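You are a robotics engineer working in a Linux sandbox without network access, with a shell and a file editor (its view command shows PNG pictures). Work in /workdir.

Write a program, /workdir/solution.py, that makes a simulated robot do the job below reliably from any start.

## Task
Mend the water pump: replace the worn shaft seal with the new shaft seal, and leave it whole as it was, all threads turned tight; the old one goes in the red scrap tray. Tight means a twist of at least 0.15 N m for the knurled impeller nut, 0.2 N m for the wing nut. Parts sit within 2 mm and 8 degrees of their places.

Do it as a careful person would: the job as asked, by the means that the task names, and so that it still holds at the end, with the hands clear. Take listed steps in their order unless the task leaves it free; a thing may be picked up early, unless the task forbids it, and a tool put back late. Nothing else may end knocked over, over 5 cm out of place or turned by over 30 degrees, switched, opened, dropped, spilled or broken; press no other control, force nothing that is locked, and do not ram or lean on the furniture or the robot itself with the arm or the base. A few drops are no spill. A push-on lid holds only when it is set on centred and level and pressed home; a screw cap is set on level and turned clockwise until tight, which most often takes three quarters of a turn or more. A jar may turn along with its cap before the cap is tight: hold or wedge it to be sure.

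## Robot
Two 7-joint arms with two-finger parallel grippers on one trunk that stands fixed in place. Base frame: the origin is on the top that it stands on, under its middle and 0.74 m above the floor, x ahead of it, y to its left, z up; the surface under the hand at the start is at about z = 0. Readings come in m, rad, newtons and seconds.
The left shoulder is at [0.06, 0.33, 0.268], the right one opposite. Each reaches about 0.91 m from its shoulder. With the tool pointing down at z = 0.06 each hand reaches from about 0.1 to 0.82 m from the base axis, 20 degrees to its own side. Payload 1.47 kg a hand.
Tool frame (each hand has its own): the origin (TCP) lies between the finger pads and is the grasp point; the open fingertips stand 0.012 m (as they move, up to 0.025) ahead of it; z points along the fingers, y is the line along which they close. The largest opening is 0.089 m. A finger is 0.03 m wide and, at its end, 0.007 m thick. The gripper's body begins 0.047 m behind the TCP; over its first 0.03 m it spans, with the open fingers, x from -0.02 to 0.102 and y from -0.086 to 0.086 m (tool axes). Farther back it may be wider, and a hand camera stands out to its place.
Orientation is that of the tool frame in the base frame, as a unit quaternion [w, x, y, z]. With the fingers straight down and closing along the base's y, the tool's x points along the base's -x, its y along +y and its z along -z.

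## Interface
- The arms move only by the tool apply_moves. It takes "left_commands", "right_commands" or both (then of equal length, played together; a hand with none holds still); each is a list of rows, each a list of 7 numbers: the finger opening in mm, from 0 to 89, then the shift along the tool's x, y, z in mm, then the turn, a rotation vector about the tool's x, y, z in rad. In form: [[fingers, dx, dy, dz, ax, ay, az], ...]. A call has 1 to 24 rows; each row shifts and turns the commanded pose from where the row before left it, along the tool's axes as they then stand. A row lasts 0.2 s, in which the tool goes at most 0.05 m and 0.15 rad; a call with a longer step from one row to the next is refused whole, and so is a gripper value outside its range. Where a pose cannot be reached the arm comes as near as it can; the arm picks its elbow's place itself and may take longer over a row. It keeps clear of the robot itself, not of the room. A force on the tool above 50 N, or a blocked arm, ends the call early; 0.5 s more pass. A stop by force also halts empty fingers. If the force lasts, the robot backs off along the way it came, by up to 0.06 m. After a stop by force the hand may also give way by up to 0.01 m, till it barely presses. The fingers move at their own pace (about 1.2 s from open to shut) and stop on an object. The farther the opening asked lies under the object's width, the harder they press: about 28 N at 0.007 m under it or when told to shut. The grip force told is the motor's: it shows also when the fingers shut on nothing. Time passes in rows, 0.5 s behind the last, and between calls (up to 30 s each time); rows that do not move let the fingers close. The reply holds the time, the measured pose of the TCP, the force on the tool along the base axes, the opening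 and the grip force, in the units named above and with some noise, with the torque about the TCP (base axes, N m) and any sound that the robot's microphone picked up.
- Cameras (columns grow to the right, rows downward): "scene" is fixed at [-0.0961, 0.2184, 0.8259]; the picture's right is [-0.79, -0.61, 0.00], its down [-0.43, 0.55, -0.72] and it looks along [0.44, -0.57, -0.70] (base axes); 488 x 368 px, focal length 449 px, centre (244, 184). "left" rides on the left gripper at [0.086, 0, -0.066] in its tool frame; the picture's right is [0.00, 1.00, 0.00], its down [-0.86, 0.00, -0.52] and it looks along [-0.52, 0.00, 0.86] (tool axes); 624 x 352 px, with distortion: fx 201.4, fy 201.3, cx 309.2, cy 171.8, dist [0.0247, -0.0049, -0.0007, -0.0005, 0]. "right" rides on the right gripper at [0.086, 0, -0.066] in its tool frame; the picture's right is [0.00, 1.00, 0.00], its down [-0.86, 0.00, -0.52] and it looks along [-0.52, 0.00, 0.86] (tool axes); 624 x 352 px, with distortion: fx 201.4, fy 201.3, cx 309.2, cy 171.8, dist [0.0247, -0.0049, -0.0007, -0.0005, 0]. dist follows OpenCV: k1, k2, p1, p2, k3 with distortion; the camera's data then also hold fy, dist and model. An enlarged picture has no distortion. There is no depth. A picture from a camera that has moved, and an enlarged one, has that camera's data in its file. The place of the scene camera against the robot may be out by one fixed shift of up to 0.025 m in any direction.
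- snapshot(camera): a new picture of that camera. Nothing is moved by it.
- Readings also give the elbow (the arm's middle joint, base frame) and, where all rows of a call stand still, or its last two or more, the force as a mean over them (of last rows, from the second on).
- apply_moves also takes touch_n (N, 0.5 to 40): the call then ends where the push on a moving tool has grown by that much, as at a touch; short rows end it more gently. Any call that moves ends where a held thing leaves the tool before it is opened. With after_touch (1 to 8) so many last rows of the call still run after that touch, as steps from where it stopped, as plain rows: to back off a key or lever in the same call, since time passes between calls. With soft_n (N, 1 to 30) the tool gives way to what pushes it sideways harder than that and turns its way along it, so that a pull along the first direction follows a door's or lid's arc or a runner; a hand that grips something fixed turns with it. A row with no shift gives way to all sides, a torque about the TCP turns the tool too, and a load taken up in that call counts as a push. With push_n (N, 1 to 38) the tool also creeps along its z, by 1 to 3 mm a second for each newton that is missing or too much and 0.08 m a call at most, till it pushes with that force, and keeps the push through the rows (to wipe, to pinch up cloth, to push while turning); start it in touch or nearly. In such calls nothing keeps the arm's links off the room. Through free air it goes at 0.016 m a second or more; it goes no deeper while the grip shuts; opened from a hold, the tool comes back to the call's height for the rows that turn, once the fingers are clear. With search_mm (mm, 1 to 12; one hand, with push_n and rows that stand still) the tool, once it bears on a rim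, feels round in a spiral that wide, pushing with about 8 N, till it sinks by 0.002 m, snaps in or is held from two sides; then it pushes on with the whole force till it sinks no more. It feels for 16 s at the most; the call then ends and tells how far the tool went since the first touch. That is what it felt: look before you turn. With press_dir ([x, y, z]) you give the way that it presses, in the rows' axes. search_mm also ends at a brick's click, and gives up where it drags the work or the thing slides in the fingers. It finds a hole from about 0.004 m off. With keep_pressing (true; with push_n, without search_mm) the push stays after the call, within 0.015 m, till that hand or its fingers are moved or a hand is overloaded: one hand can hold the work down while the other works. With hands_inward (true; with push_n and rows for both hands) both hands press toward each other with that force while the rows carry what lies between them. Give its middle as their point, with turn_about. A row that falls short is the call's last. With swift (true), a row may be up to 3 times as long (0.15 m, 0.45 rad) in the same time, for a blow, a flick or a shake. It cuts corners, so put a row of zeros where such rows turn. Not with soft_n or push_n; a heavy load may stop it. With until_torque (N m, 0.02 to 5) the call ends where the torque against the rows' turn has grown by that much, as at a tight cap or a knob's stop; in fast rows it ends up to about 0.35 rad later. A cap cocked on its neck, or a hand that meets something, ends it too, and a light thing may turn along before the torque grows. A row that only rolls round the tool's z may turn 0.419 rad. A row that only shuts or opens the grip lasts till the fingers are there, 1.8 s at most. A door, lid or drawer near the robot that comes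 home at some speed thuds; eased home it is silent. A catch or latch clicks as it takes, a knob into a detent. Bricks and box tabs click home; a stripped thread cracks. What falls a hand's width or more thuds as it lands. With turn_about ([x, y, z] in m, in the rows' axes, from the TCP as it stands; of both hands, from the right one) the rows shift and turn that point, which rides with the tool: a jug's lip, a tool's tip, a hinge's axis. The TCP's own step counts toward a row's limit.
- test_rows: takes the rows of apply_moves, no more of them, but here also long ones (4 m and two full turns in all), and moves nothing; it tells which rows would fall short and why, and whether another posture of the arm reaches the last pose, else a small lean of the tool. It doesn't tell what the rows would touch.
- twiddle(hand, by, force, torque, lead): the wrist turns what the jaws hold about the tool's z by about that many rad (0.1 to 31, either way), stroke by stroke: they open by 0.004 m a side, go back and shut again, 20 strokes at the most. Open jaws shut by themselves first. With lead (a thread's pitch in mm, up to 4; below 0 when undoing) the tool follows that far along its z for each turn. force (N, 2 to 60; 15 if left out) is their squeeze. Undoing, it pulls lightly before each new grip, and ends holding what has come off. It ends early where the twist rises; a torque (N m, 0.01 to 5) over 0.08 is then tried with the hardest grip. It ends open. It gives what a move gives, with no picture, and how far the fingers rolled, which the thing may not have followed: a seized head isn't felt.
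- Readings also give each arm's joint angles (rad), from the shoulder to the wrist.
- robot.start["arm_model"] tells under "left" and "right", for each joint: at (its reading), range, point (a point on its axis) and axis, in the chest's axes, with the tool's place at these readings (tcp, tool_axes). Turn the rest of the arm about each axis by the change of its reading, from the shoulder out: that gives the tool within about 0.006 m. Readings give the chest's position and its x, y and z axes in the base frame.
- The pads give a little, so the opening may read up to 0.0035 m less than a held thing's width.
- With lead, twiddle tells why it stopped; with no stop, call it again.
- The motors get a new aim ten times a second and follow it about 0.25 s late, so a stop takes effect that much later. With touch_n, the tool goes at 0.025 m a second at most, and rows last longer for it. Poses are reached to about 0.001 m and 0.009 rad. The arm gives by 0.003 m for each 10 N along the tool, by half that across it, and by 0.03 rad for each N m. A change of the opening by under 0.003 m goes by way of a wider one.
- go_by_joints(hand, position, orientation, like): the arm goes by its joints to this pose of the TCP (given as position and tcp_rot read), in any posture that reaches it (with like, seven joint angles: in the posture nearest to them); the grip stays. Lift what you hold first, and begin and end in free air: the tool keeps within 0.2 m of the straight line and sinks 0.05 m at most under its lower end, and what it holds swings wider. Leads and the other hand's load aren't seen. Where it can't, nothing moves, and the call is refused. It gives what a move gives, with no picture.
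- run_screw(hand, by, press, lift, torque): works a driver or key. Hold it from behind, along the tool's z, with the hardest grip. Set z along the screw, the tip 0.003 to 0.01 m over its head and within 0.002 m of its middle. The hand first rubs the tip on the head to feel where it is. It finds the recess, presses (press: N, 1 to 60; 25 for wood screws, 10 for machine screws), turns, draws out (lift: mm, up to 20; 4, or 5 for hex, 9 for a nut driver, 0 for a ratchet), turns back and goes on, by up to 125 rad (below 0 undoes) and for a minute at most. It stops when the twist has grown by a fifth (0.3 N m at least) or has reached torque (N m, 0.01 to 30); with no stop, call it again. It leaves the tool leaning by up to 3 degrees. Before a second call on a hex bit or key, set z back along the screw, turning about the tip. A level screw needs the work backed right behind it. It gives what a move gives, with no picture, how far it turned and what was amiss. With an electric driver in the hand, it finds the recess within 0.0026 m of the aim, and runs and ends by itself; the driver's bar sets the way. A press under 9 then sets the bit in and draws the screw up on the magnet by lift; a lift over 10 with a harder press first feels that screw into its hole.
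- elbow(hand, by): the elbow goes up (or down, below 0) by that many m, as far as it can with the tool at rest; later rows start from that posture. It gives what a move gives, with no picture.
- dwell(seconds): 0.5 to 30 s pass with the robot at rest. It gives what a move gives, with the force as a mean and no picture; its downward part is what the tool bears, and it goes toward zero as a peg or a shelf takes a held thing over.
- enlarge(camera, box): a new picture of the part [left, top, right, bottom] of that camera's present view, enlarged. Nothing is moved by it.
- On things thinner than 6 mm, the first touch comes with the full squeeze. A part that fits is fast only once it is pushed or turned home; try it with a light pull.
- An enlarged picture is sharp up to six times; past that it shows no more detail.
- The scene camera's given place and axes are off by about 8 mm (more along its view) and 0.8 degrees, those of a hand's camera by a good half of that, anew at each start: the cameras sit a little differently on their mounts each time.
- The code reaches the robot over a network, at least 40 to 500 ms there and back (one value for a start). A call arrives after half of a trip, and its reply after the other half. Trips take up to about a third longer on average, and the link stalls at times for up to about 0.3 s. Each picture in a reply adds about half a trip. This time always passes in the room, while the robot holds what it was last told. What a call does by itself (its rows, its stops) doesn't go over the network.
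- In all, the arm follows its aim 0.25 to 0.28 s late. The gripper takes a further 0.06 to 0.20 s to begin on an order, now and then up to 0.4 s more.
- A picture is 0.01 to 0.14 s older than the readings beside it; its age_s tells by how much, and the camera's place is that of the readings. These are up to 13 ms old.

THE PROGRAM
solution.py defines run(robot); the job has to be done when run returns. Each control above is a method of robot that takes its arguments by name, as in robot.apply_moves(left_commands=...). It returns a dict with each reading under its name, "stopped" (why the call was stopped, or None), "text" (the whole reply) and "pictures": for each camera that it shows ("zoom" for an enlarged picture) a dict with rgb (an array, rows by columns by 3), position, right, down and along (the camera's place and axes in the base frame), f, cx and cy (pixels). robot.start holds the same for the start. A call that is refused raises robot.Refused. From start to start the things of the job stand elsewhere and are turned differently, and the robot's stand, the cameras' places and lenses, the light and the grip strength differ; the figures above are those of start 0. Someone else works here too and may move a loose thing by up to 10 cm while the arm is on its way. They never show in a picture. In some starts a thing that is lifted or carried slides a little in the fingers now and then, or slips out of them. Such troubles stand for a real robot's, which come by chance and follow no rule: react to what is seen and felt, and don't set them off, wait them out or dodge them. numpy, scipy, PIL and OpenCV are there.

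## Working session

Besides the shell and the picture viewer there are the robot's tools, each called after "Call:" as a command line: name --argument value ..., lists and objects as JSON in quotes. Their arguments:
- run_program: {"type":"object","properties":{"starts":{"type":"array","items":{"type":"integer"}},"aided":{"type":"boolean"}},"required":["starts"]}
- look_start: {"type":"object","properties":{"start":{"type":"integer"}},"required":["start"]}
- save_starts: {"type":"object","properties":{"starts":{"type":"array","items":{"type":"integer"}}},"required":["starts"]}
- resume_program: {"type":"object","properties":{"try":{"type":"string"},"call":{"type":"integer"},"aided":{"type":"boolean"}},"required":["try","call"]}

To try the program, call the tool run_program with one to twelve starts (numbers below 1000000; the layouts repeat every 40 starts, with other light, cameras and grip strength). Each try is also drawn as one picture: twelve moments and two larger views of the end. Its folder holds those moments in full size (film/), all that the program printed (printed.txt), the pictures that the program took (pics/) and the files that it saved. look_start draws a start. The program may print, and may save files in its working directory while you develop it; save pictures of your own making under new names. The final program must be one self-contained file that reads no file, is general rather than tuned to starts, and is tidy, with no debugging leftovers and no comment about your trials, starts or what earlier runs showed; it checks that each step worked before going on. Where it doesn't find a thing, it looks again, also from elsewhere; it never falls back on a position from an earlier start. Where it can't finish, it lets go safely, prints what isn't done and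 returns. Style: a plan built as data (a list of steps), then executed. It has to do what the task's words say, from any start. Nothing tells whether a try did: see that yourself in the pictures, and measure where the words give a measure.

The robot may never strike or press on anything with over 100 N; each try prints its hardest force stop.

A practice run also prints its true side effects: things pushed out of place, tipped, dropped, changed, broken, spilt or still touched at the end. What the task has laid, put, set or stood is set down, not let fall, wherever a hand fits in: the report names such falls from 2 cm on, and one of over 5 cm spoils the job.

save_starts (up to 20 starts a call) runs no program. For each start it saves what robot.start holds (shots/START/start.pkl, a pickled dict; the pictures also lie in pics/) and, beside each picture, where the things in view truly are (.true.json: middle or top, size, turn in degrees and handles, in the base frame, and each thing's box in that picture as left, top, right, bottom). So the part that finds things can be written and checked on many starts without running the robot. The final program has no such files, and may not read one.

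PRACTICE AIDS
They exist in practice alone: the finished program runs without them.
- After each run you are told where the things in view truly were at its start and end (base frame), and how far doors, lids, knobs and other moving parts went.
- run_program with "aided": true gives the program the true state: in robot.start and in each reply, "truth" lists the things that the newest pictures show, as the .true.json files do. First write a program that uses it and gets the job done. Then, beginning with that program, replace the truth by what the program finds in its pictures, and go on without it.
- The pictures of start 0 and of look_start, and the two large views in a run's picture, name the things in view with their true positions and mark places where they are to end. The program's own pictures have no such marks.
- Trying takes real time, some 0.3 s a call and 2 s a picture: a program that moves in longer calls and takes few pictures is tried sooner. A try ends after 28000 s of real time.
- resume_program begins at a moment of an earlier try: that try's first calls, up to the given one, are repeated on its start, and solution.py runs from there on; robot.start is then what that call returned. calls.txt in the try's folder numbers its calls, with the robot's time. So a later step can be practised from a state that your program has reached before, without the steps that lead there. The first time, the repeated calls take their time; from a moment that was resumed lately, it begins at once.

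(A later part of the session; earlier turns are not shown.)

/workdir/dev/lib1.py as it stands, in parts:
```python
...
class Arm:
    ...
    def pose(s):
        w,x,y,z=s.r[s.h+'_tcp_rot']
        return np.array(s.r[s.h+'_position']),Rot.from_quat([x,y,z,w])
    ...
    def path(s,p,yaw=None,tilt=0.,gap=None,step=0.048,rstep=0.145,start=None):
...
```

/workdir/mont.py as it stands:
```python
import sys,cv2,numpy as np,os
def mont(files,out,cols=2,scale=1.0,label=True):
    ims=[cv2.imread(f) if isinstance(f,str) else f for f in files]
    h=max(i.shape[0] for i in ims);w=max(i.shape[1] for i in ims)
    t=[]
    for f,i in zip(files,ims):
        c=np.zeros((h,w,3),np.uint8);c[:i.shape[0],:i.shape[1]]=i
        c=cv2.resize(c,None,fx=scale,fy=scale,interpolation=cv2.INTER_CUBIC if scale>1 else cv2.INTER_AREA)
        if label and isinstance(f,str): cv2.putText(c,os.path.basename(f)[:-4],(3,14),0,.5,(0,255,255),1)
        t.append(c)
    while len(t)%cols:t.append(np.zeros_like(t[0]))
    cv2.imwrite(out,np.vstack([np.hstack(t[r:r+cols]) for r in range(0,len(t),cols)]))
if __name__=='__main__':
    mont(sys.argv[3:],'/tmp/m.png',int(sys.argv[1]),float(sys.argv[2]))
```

Call:
resume_program --try "runs/012_start3" --call 116 --aided true

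```text
start 3: the program ran to its end; ended at 418 s after 91 calls; force stops 0; side effects: none; picture: runs/013_start3/film.png
truly, at the start (base frame, m): new shaft seal middle [0.263, -0.172, 0.006], turned -42.0 degrees; brass impeller middle [0.203, -0.07, 0.096], turned -90.0 degrees; pump cover middle [0.203, -0.07, 0.116], turned -90.0 degrees; knurled impeller nut middle [0.203, -0.07, 0.11], turned -90.0 degrees; wing nut middle [0.203, -0.008, 0.12], turned -90.0 degrees; wing nut middle [0.203, -0.132, 0.12], turned -90.0 degrees; red scrap tray top [0.278, -0.27, 0.004], turned -90.0 degrees; creased slot liner middle [0.287, -0.492, 0.039], turned -90.0 degrees; creased slot liner middle [0.287, -0.548, 0.039], turned -90.0 degrees; creased slot liner middle [0.241, -0.492, 0.039], turned -90.0 degrees; creased slot liner middle [0.241, -0.548, 0.039], turned -90.0 degrees; creased slot liner middle [0.195, -0.492, 0.039], turned -90.0 degrees; creased slot liner middle [0.195, -0.548, 0.039], turned -90.0 degrees; liner rack middle [0.218, -0.52, 0.015], turned -90.0 degrees; leaflet middle [0.506, -0.012, 0.133], turned -110.0 degrees; water pump body middle [0.208, -0.07, 0.06], turned -90.0 degrees
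truly, at the end (base frame, m): new shaft seal middle [0.263, -0.172, 0.006], turned -42.0 degrees; brass impeller middle [0.297, 0.221, 0.008], turned -116.0 degrees; pump cover middle [0.174, 0.202, 0.02], turned 0.0 degrees; knurled impeller nut middle [0.283, 0.129, 0.006], turned -13.0 degrees; wing nut middle [0.153, 0.1, 0.01], turned -142.0 degrees; wing nut middle [0.218, 0.094, 0.01], turned -140.0 degrees; worn shaft seal middle [0.203, -0.069, 0.082], turned -90.0 degrees; red scrap tray top [0.278, -0.27, 0.004], turned -90.0 degrees; water pump body middle [0.208, -0.069, 0.06], turned -90.0 degrees; seal card middle [0.163, -0.24, 0.002], turned -90.0 degrees; scrap tray middle [0.278, -0.27, 0.016], turned -90.0 degrees; leaflet middle [0.506, -0.012, 0.133], turned -110.0 degrees; three-eared end shield middle [0.297, 0.385, 0.014], turned -90.0 degrees; fuse cover middle [0.188, 0.325, 0.015], turned -90.0 degrees; small wound stator middle [0.183, 0.415, 0.019], turned -90.0 degrees; creased slot liner middle [0.195, -0.492, 0.039], turned -90.0 degrees
```

```bash
cd /workdir; d=$(ls -d runs/* | tail -1); cut -c1-170 $d/log.txt | grep -v -E "^(   back|   grip)|fuse|card|new shaft"; python3 mont.py 3 1 $d/r[01]*.png $d/s_*.png
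```

```text
    TRUE wing nut [0.153, 0.1, 0.01] -142.0 0 [0.0, 0.02] [0.027, 0.024, 0.02]
    TRUE wing nut [0.218, 0.094, 0.01] -140.0 0 [0.0, 0.02] [0.027, 0.024, 0.02]
    TRUE water pump body [0.208, -0.069, 0.06] -90.0 0 [0.0, 0.119] [0.143, 0.139, 0.119]
    TRUE pump cover [0.203, -0.07, 0.116] -90.0 0 [0.096, 0.136] [0.143, 0.09, 0.04]
cover    t268.1 p[202.9, -69.7, 143.3] e[-0.1, 0.3, 0.3] y-179.9 F[-0.1, -0.0, 0.4] Tz-0.05 w40.2 g27 J3 0.31 
lifted   t270.2 p[203.3, -69.7, 149.2] e[0.3, 0.3, -0.8] y-179.9 F[-0.1, -0.1, -3.8] Tz-0.01 w40.2 g28 J3 0.31 
lifted   t271.7 p[204.4, -69.5, 195.4] e[1.4, 0.5, 0.4] y-179.9 F[-0.4, -0.3, -3.6] Tz-0.01 w40.2 g27 J3 0.29 
    TRUE pump cover [0.204, -0.07, 0.168] -90.0 0 [0.148, 0.188] [0.143, 0.09, 0.04]
low      t277.6 p[174.0, 203.2, 55.5] e[1.0, 3.2, 2.5] y-90.1 F[0.2, 0.2, -3.1] Tz-0.02 w40.2 g28 J3 0.36 
down     t279.8 p[173.9, 202.1, 46.9] e[0.0, 0.0, 0.0] y-90.1 F[0.4, 0.2, -2.4] Tz-0.03 w40.2 g28 J3 0.36 stopped in row 7 (right hand): the force on the tool changed by 
    TRUE pump cover [0.174, 0.202, 0.02] 0.0 0 [0.0, 0.04] [0.143, 0.09, 0.04]
    TRUE brass impeller [0.203, -0.069, 0.096] -90.0 0 [0.088, 0.104] [0.066, 0.066, 0.016]
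    TRUE knurled impeller nut [0.203, -0.069, 0.11] -90.0 0 [0.104, 0.116] [0.022, 0.022, 0.012]
knurl    t296.8 p[203.0, -71.0, 131.3] e[0.0, -1.0, 0.3] y-267.7 F[0.5, 0.1, -0.0] Tz-0.02 w22.1 g28 J3 0.91 
undo0.83 t300.9 p[201.9, -70.1, 132.5] e[0.0, 0.0, 0.0] y30.1 F[-1.4, 6.5, -3.7] Tz0.02 w22.1 g28 J3 -0.09 
undo1.66 t310.7 p[202.2, -70.1, 132.5] e[0.0, 0.0, 0.0] y30.3 F[2.7, 5.6, -3.4] Tz0.02 w22.0 g28 J3 -0.11 
undo2.48 t320.7 p[201.9, -70.1, 133.5] e[0.0, 0.0, 0.0] y29.9 F[1.4, 6.9, -3.9] Tz0.02 w21.8 g28 J3 -0.12 
undo3.31 t330.9 p[202.7, -69.5, 135.1] e[0.0, 0.0, 0.0] y29.9 F[0.7, 1.5, -3.9] Tz0.01 w21.4 g28 J3 -0.12 
undo4.14 t340.4 p[202.9, -69.5, 135.5] e[0.0, 0.0, 0.0] y30.1 F[1.9, 4.7, -2.6] Tz-0.01 w22.1 g28 J3 -0.13 
undo4.97 t350.6 p[202.5, -69.8, 135.8] e[0.0, 0.0, 0.0] y30.3 F[1.7, 5.2, -3.0] Tz-0.03 w22.0 g27 J3 -0.14 
undo5.79 t360.5 p[202.6, -69.6, 136.2] e[0.0, 0.0, 0.0] y30.4 F[1.2, 3.1, -4.4] Tz-0.02 w21.7 g28 J3 -0.14 
undo6.62 t370.7 p[203.2, -69.6, 152.5] e[0.0, 0.0, 0.0] y30.1 F[0.6, -0.1, -0.2] Tz-0.01 w21.7 g28 J3 -0.15 
    TRUE brass impeller [0.203, -0.069, 0.096] -90.0 0 [0.088, 0.104] [0.066, 0.066, 0.016]
    TRUE knurled impeller nut [0.203, -0.07, 0.131] 133.0 0 [0.125, 0.137] [0.022, 0.022, 0.012]
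low      t377.8 p[283.7, 129.8, 32.6] e[0.7, -0.2, -0.4] y-115.7 F[0.3, 0.4, 0.6] Tz0.03 w21.7 g28 J3 0.07 
down     t379.4 p[283.7, 129.2, 28.0] e[0.0, 0.0, 0.0] y-115.7 F[0.5, -0.3, -0.1] Tz0.01 w21.7 g28 J3 0.07 stopped in row 5 (right hand): the force on the tool changed by
    TRUE knurled impeller nut [0.283, 0.129, 0.006] -13.0 0 [0.0, 0.012] [0.022, 0.022, 0.012]
    TRUE brass impeller [0.203, -0.069, 0.096] -90.0 0 [0.088, 0.104] [0.066, 0.066, 0.016]
    TRUE knurled impeller nut [0.283, 0.129, 0.006] -13.0 0 [0.0, 0.012] [0.022, 0.022, 0.012]
imp      t393.6 p[203.3, -69.4, 122.4] e[0.0, 0.0, 0.0] y-90.0 F[-0.4, -1.6, 8.0] Tz-0.02 w21.8 g20 J3 -0.05 stopped in row 1 (right hand): the held thing left the tool; 
lifted   t395.8 p[203.5, -69.8, 129.9] e[0.5, 0.2, -0.1] y-90.0 F[-5.3, 1.8, -3.0] Tz0.03 w21.8 g28 J3 -0.05 
lifted   t397.3 p[204.9, -69.8, 166.6] e[1.9, 0.2, 1.6] y-90.2 F[-0.3, -0.3, -0.6] Tz-0.02 w21.8 g28 J3 -0.05 
    TRUE brass impeller [0.205, -0.07, 0.141] -93.0 1 [0.133, 0.15] [0.066, 0.066, 0.016]
    TRUE knurled impeller nut [0.283, 0.129, 0.006] -13.0 0 [0.0, 0.012] [0.022, 0.022, 0.012]
    TRUE worn shaft seal [0.203, -0.069, 0.082] -90.0 0 [0.076, 0.088] [0.025, 0.025, 0.012]
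low      t403.2 p[295.8, 220.5, 41.3] e[2.8, 0.5, 5.9] y-113.3 F[-0.5, 0.3, -1.5] Tz0.01 w21.8 g28 J3 0.02 
down     t405.2 p[296.6, 222.3, 33.6] e[0.0, 0.0, 0.0] y-113.1 F[0.4, 0.2, -1.3] Tz0.01 w21.8 g28 J3 0.02 stopped in row 6 (right hand): the force on the tool changed by 
    TRUE brass impeller [0.297, 0.221, 0.008] -116.0 0 [0.0, 0.016] [0.066, 0.066, 0.016]
    TRUE knurled impeller nut [0.283, 0.129, 0.006] -13.0 0 [0.0, 0.012] [0.022, 0.022, 0.012]
    TRUE worn shaft seal [0.203, -0.069, 0.082] -90.0 0 [0.076, 0.088] [0.025, 0.025, 0.012]
```

View /tmp/m.png

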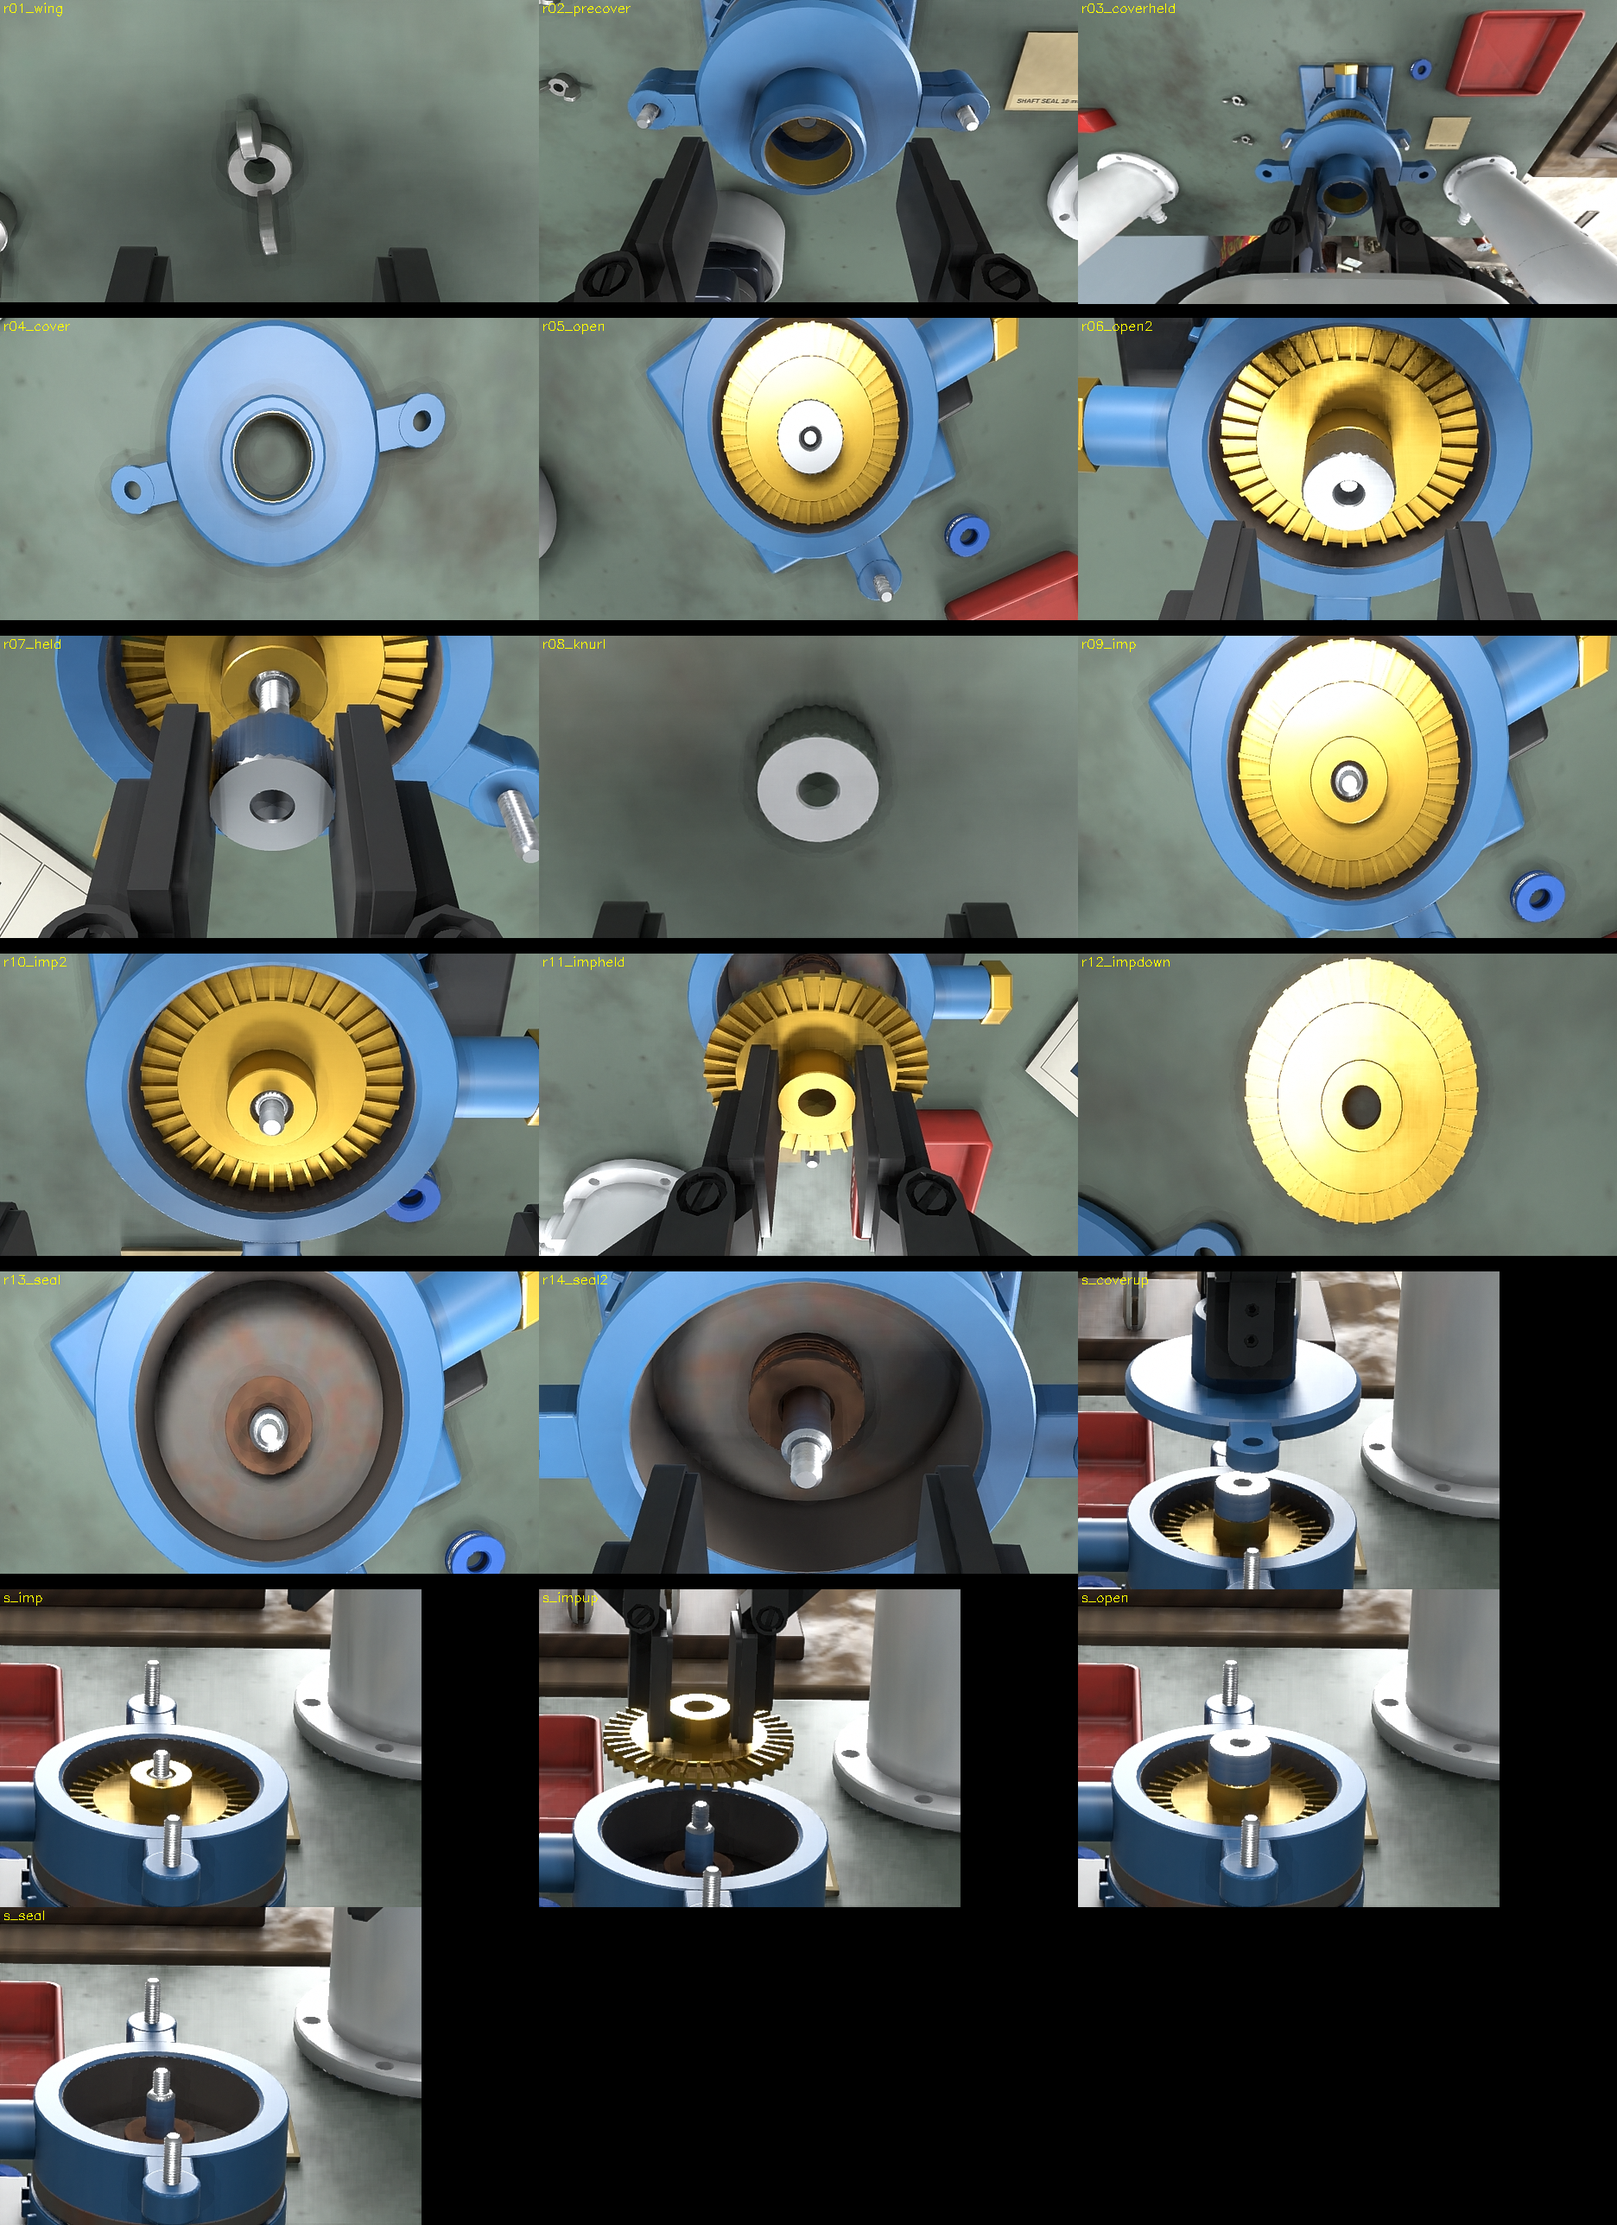

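```bash
cd /workdir
python3 - <<'E'
import pickle,numpy as np
from scipy.spatial.transform import Rotation as Rot
for s in range(0,40,4):
    d=pickle.load(open(f'shots/{s}/start.pkl','rb'));c=d['pictures']['right']
    w,x,y,z=d['right_tcp_rot'];R=Rot.from_quat([x,y,z,w])
    print(s,np.round(R.inv().apply(c['position']-d['right_position']),4),np.round(R.inv().apply(c['along']),3),c['f'],c['fy'],c['cx'],c['cy'],c['dist'],c['rgb'].shape)
S=pickle.load(open('runs/013_start3/right_shots.pkl','rb'))
for s in S[:5]: print(s['tag'],{k:v for k,v in s['pic'].items() if k in('f','cx','cy','position','fy','dist')},s['pose'])
E
tail -3 runs/013_start3/calls.txt; head -2 runs/013_start3/calls.txt
```

```text
0 [ 0.0857 -0.0008 -0.0658] [-0.517 -0.     0.856] 201.4 201.3 309.2 171.8 [ 0.0247 -0.0049 -0.0007 -0.0005  0.    ] (352, 624, 3)
4 [ 0.0864 -0.0014 -0.066 ] [-0.517  0.001  0.856] 201.4 201.3 309.2 171.8 [ 0.0247 -0.0049 -0.0007 -0.0005  0.    ] (352, 624, 3)
8 [ 0.0857  0.0011 -0.0659] [-0.519  0.     0.855] 201.4 201.3 309.2 171.8 [ 0.0247 -0.0049 -0.0007 -0.0005  0.    ] (352, 624, 3)
12 [ 0.0855  0.0001 -0.066 ] [-0.517 -0.001  0.856] 201.4 201.3 309.2 171.8 [ 0.0247 -0.0049 -0.0007 -0.0005  0.    ] (352, 624, 3)
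16 [ 0.0864  0.001  -0.0661] [-0.518  0.001  0.855] 201.4 201.3 309.2 171.8 [ 0.0247 -0.0049 -0.0007 -0.0005  0.    ] (352, 624, 3)
20 [ 0.0866 -0.0011 -0.066 ] [-0.516 -0.001  0.857] 201.4 201.3 309.2 171.8 [ 0.0247 -0.0049 -0.0007 -0.0005  0.    ] (352, 624, 3)
24 [ 0.086   0.0009 -0.066 ] [-0.516  0.001  0.857] 201.4 201.3 309.2 171.8 [ 0.0247 -0.0049 -0.0007 -0.0005  0.    ] (352, 624, 3)
28 [ 0.0871 -0.0011 -0.066 ] [-0.516 -0.     0.856] 201.4 201.3 309.2 171.8 [ 0.0247 -0.0049 -0.0007 -0.0005  0.    ] (352, 624, 3)
32 [ 0.087  -0.0008 -0.0662] [-0.516  0.001  0.857] 201.4 201.3 309.2 171.8 [ 0.0247 -0.0049 -0.0007 -0.0005  0.    ] (352, 624, 3)
36 [ 0.0863 -0.0011 -0.066 ] [-0.518  0.     0.856] 201.4 201.3 309.2 171.8 [ 0.0247 -0.0049 -0.0007 -0.0005  0.    ] (352, 624, 3)
wing {'position': array([0.2523, 0.1806, 0.1543]), 'f': 979.1, 'cx': 315.1, 'cy': 183.7} ([0.223, 0.0982, 0.0882], [0.001, 0.822, 0.57, 0.002])
precover {'position': array([ 0.2884, -0.0684,  0.2309]), 'f': 460.0, 'cx': 309.7, 'cy': 102.0} ([0.2029, -0.0693, 0.1651], [-0.002, 1.0, 0.001, -0.001])
coverheld {'position': array([ 0.2904, -0.0686,  0.261 ]), 'f': 201.4, 'cx': 309.2, 'cy': 171.8, 'fy': 201.3, 'dist': array([ 0.0247, -0.0049, -0.0007, -0.0005,  0.    ])} ([0.2044, -0.0695, 0.1954], [-0.001, 1.0, 0.001, -0.001])
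cover {'position': array([0.1731, 0.2063, 0.247 ]), 'f': 581.3, 'cx': 312.2, 'cy': 490.2} ([0.1558, 0.1206, 0.1813], [0.001, 0.778, 0.629, -0.001])
open {'position': array([ 0.2044, -0.0636,  0.2471]), 'f': 445.9, 'cx': 313.1, 'cy': 374.9} ([0.164, -0.1406, 0.1812], [0.002, 0.86, 0.51, 0.0])
205 414.8 s enlarge
206 417.2 s apply_moves
207 417.4 s enlarge
1 3.4 s apply_moves
2 7.0 s go_by_joints
```

```bash
cd /workdir; python3 - <<'E'
import pickle,numpy as np
from scipy.spatial.transform import Rotation as Rot
N=np.array([[0,1,0],[-0.856,0,-0.517],[-0.517,0,0.856]]).T
for f in ('runs/013_start3','runs/005_start1'):
  S=pickle.load(open(f+'/right_shots.pkl','rb'))
  for s in S:
    c=s['pic'];w,x,y,z=s['pose'][1];R=Rot.from_quat([x,y,z,w])
    C=np.array([c['right'],c['down'],c['along']]).T
    R2=Rot.from_matrix(C@np.linalg.inv(N))
    print(s['tag'],np.round(R2.inv().apply(c['position']-s['pose'][0])*1000,1),np.round(np.degrees((R.inv()*R2).as_rotvec()),2),c['age_s'])
E
```

```text
wing [ 87.4  -1.3 -66.2] [ 0.06 -0.16  0.05] 0.025
precover [ 85.4  -1.  -66. ] [-0.12 -0.01  0.07] 0.031
coverheld [ 85.8  -0.9 -65.8] [-0.07 -0.03  0.06] 0.046
cover [ 87.2  -1.2 -66.1] [ 0.   -0.07  0.1 ] 0.042
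open [ 86.7  -1.4 -66.3] [-0.06 -0.13  0.14] 0.037
open2 [ 85.7   0.9 -65.6] [-0.08 -0.    0.08] 0.037
held [ 86.8   0.7 -66.2] [0.09 0.07 0.15] 0.027
knurl [ 86.4  -1.  -65.6] [ 0.04 -0.15  0.01] 0.032
imp [ 86.7  -1.2 -66.5] [-0.04 -0.21 -0.  ] 0.026
imp2 [ 87.7  -0.6 -66.1] [ 0.   -0.02  0.26] 0.044
impheld [ 87.2  -1.1 -65.9] [-0.05 -0.1   0.01] 0.045
impdown [ 87.   -1.3 -66.1] [-0.01 -0.07  0.08] 0.04
seal [ 87.   -1.2 -66.2] [-0.15 -0.12  0.09] 0.051
seal2 [ 85.5  -0.5 -66.1] [-0.1  -0.05  0.25] 0.046
cal [ 87.5   0.5 -65.9] [-0.01  0.02 -0.06] 0.025
cal [ 87.3   0.4 -66.1] [-0.05 -0.   -0.07] 0.043
cal [ 86.    0.9 -66. ] [-0.   -0.04  0.03] 0.025
cal [ 86.6  -0.8 -66.1] [ 0.03  0.06 -0.02] 0.033
cal [ 87.   -0.4 -66.1] [-0.09 -0.01  0.02] 0.049
cal [ 86.9   1.  -66.1] [-0.    0.01 -0.03] 0.044
nut [ 87.4   0.4 -66.1] [-0.04  0.03  0.04] 0.048
nut [ 87.4   0.4 -66.2] [-0.08  0.03  0.02] 0.051
```

```bash
cd /workdir; cat > dev/vis0.py <<'E'
import numpy as np, cv2, pickle
from scipy.spatial.transform import Rotation as Rot
from scipy.optimize import least_squares
PI=np.pi
NOM=np.array([[0,1,0],[-0.856,0,-0.517],[-0.517,0,0.856]]).T
class View:
    def __init__(s,pic,pose=None,usetcp=False):
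        s.rgb=pic['rgb']; s.f=pic['f']; s.fy=pic.get('fy',pic['f']); s.c=np.array([pic['cx'],pic['cy']])
        s.dist=pic.get('dist'); s.t=np.array(pic['position']); s.R=Rot.from_matrix(np.array([pic['right'],pic['down'],pic['along']]).T).as_matrix()
        if usetcp: s.t=np.array(pose[0])+s.R@np.linalg.inv(NOM)@[0.086,0,-0.066]
        s.img=cv2.GaussianBlur(s.rgb.astype(np.float32),(0,0),0.8)
    def cam(s,m): return s.t+s.R@m[:3], s.R@Rot.from_rotvec(m[3:]).as_matrix()
    def project(s,P,m):
        t,R=s.cam(m); q=(P-t)@R; x,y=q[...,0]/q[...,2],q[...,1]/q[...,2]
        if s.dist is not None:
            k1,k2,p1,p2,k3=s.dist; r=x*x+y*y; k=1+r*(k1+r*(k2+r*k3))
            x,y=x*k+2*p1*x*y+p2*(r+2*x*x), y*k+p1*(r+2*y*y)+2*p2*x*y
        return np.stack([x*s.f,y*s.fy],-1)+s.c-0.5
    def sample(s,uv):
        return cv2.remap(s.img,uv[...,0].astype(np.float32),uv[...,1].astype(np.float32),cv2.INTER_LINEAR,borderMode=cv2.BORDER_REPLICATE)
    def inside(s,uv,b=3): return (uv[...,0]>b)&(uv[...,1]>b)&(uv[...,0]<s.rgb.shape[1]-1-b)&(uv[...,1]<s.rgb.shape[0]-1-b)
def ring(c,r,a): return np.array(c)+r*np.stack([np.cos(a),np.sin(a),0*a],-1)
def edges(v,m,c,r,w,n=90):
    a=np.arange(n)*2*PI/n
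    p=v.project(ring(c,r,a),m); t=v.project(ring(c,r,a+.01),m)-p; t/=np.linalg.norm(t,axis=1)[:,None]; nr=np.stack([t[:,1],-t[:,0]],1)
    sc=v.f/((np.array(c)-v.t)@v.R[:,2]); W=max(w*sc,2.5)
    d=np.arange(-W,W+.01,0.5)
    I=sum(v.sample(p[:,None]+nr[:,None]*d[None,:,None]+t[:,None]*k) for k in(-1.5,0,1.5))/3
    g=np.linalg.norm(np.gradient(I,axis=1),axis=2)
    i=np.clip(np.argmax(g*np.exp(-.5*(d/W)**2),1),1,len(d)-2); k=np.arange(n)
    g0,g1,g2=g[k,i-1],g[k,i],g[k,i+1]
    ok=(g1>=g0)&(g1>=g2)&(g1>1.5)&v.inside(p,W)
    off=d[i]+0.25*(g0-g2)/np.minimum(g0-2*g1+g2,-1e-6)
    return a[ok],(p+nr*off[:,None])[ok],nr[ok],sc
def draw(v,m,circles,scale=1):
    im=cv2.resize(v.rgb[...,::-1],None,fx=scale,fy=scale,interpolation=cv2.INTER_CUBIC)
    for c,r in circles:
        for u in v.project(ring(c,r,np.arange(48)*2*PI/48),m):
            if abs(u).max()<5000: cv2.circle(im,tuple(np.round(((u+.5)*scale-.5)*8).astype(int)),6,(0,0,255),-1,cv2.LINE_AA,3)
    return im
def polar(v,m,c,rmax):
    a=np.arange(180)*2*PI/180; r=np.arange(0,rmax,0.00005)
    P=np.array(c)+r[None,:,None]*np.stack([np.cos(a),np.sin(a),0*a],-1)[:,None]
    uv=v.project(P,m); return r,v.sample(uv),v.inside(uv)
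E
cat > dev/c1.py <<'E'
import sys; sys.path.insert(0,'dev'); sys.path.insert(0,'.')
from vis0 import *
from mont import mont
S=pickle.load(open('runs/005_start1/right_shots.pkl','rb'))
# hand-picked points: knurled nut centre, +y stud, -y stud
pts={0:[(322,134),(510,134),(135,136)],1:[(321,135),(512,134),(130,136)],2:[(320,134),None,(320,305)],3:[(320,136),(321,308),None][::1],4:[None,(477,39),(206,268)],5:[None,(436,268),(167,42)],6:[None,(337,133),None],7:[None,None,(339,134)]}
pts[2]=[(320,134),None,(320,305)];pts[3]=[(320,136),None,None]
for tcp in (False,True):
    V=[View(s['pic'],s['pose'],tcp) for s in S]
    def res(x):
        o=[]
        for i,v in enumerate(V):
            for k,u in enumerate(pts[i]):
                if u is None: continue
                P=np.array([x[6],x[7]+[0,.062,-.062][k],[0.114,0.119,0.119][k]])
                o+=list(v.project(P,x[:6])-u)
        return np.r_[o,x[:3]/0.005,x[3:6]/0.01]
    x=least_squares(res,[0,0,0,0,0,0,.203,-.07],loss='soft_l1',x_scale=0.01).x
    def circ(x): return [((x[6],x[7],0.136),x[8]),((x[6],x[7],0.116),x[9])]+[((x[6]+s*x[12],x[7]+s*x[13],x[11]),x[10]) for s in(1,-1)]
    x=np.r_[x,0.0155,0.011,0.007,0.118,0,0.062]
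    for w in (.0015,.001,.0006,.0004):
        E=[(v,k,edges(v,x[:6],c,r,w)) for v in V for k,(c,r) in enumerate(circ(x))]
        def res(x):
            C=circ(x)
            return np.concatenate([((v.project(ring(*C[k],a),x[:6])-p)*n).sum(1)/sc*1000 for v,k,(a,p,n,sc) in E])
        r=least_squares(res,x,loss='cauchy',f_scale=.15,x_scale=0.01);x=r.x
    print(tcp,np.round(x[:3]*1000,2),np.round(np.degrees(x[3:6]),2),np.round(x[6:]*1000,2),np.median(abs(r.fun)),r.cost/len(r.fun))
    if not tcp:
        pickle.dump(x,open('/tmp/cal1.pkl','wb'))
        for i in (0,1,6):
          for z in ((0.136,0.111) if i<6 else (0.118,)):
            rr,I,ok=polar(V[i],x[:6],(x[6],x[7]+(0.062 if i==6 else 0),z),0.05 if i<6 else .012)
            g=np.linalg.norm(np.gradient(I,axis=1),axis=2); g=np.nanmedian(np.where(ok,g,np.nan),0)
            print(i,z,[(round(rr[k]*1000,2),round(float(g[k]),1)) for k in range(1,len(g)-1) if g[k]>g[k-1] and g[k]>=g[k+1] and g[k]>.8])
E
python3 dev/c1.py 2>&1 | sed 's/np.float64//g' | grep -v -i warn
```

```text
False [-2.73  0.93  5.38] [-0.09 -0.11  0.32] [ 2.0209e+02 -6.9600e+01  1.4980e+01  1.0470e+01  6.7700e+00  1.1899e+02
 -9.0000e-02  6.1980e+01] 0.05671106955728305 0.005285410202223992
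0 0.136 [((1.7), 19.3), ((2.05), 18.1), ((2.55), 5.0), ((2.7), 5.1), ((3.2), 20.6), ((3.4), 20.0), ((9.5), 19.3), ((9.8), 19.6), ((11.15), 1.0), ((11.55), 1.1), ((11.75), 1.1), ((12.8), 2.2), ((12.95), 2.2), ((13.25), 2.4), ((13.45), 2.0), ((14.45), 15.5), ((15.05), 11.4), ((15.9), 5.7), ((18.95), 6.3), ((19.8), 4.9), ((38.45), 3.1), ((38.75), 2.9), ((38.9), 2.4), ((39.1), 1.6), ((39.75), 2.8), ((40.1), 3.3), ((40.2), 3.3)]
0 0.111 [((2.05), 22.8), ((3.75), 20.9), ((10.65), 21.1), ((12.15), 0.9), ((12.35), 0.9), ((12.45), 1.0), ((12.6), 1.0), ((12.8), 1.0), ((14.45), 3.2), ((15.7), 6.7), ((16.3), 10.5), ((17.05), 5.4), ((17.15), 5.4), ((17.8), 2.7), ((20.9), 2.0), ((21.4), 4.3), ((21.6), 4.0), ((22.25), 3.1), ((42.75), 5.2), ((42.85), 5.3), ((44.4), 4.9)]
1 0.136 [((0.1), 9.0), ((0.7), 2.2), ((0.85), 1.9), ((1.05), 2.2), ((1.25), 2.1), ((1.9), 7.2), ((2.35), 2.4), ((2.6), 1.7), ((2.8), 1.4), ((2.95), 1.5), ((3.3), 1.4), ((8.1), 0.8), ((8.3), 0.8), ((9.4), 1.5), ((9.65), 1.3), ((9.8), 1.2), ((9.95), 1.3), ((10.25), 1.8), ((10.4), 1.8), ((10.5), 1.7), ((10.65), 1.7), ((10.85), 1.3), ((11.15), 1.0), ((11.3), 1.0), ((11.4), 0.9), ((11.55), 1.1), ((11.65), 1.1), ((12.1), 1.8), ((12.2), 1.8), ((12.6), 1.5), ((12.9), 1.2), ((13.15), 1.2), ((13.55), 1.3), ((14.4), 13.5), ((15.05), 11.0), ((15.9), 5.2), ((18.95), 5.9), ((19.8), 6.3), ((36.05), 1.0), ((36.2), 0.9), ((36.35), 0.8)]
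1 0.111 [((2.0), 19.0), ((2.1), 19.2), ((3.45), 12.8), ((3.55), 13.2), ((3.85), 10.4), ((4.0), 11.8), ((10.55), 13.5), ((10.7), 13.0), ((11.1), 13.9), ((11.85), 1.7), ((13.85), 1.4), ((14.05), 1.4), ((14.4), 1.4), ((14.5), 1.5), ((14.6), 1.5), ((15.9), 2.3), ((16.1), 2.3), ((16.2), 2.1), ((16.75), 2.8), ((19.1), 1.5), ((19.2), 1.5), ((19.8), 1.4), ((20.1), 2.4), ((20.3), 2.2), ((20.95), 1.5), ((21.3), 2.0), ((21.5), 2.1), ((21.9), 1.1), ((24.75), 0.8), ((26.0), 0.8), ((42.65), 3.2), ((43.3), 1.1), ((43.95), 3.2), ((44.1), 3.4)]
6 0.118 [((1.9), 32.6), ((2.1), 32.8), ((3.1), 15.7), ((3.3), 35.6), ((3.5), 29.6), ((6.65), 19.8), ((6.85), 22.2), ((7.8), 1.1), ((8.65), 6.7)]
True [-2.78  1.1   4.91] [ 0.01 -0.06  0.32] [ 2.0303e+02 -6.9880e+01  1.5030e+01  1.0490e+01  6.7900e+00  1.1910e+02
 -1.0000e-01  6.2060e+01] 0.06689923716804358 0.005364580263018837
```

```bash
cd /workdir && ls -la && ls dev runs
```

```text
total 52
drwxr-xr-x  7 agent agent  4096 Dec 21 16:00 .
drwxr-xr-x 22 root  root   4096 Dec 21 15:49 ..
drwxr-xr-x  2 agent agent  4096 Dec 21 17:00 dev
-rw-r--r--  1 agent agent   788 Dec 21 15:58 mont.py
drwxr-xr-x  2 agent agent  4096 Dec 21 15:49 pics
drwxr-xr-x 19 agent agent  4096 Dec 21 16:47 runs
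drwxr-xr-x 42 agent agent  4096 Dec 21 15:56 shots
-rw-r--r--  1 agent agent 10018 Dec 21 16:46 solution.py
drwxr-xr-x  3 agent agent  4096 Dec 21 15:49 start0
-rw-r--r--  1 agent agent  1165 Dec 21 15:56 summ.py
dev:
c1.py
e1.py
e2.py
e3.py
e4.py
e5.py
e6.py
e7.py
lib0.py
lib1.py
startid.pkl
vis0.py

runs:
002_start1
004_start1
005_start1
006_start1
007_start1
008_start1
009_start0
009_start6
009_start7
009_start9
010_start6
011_start3
012_start3
012_start7
012_start8
012_start9
013_start3
```

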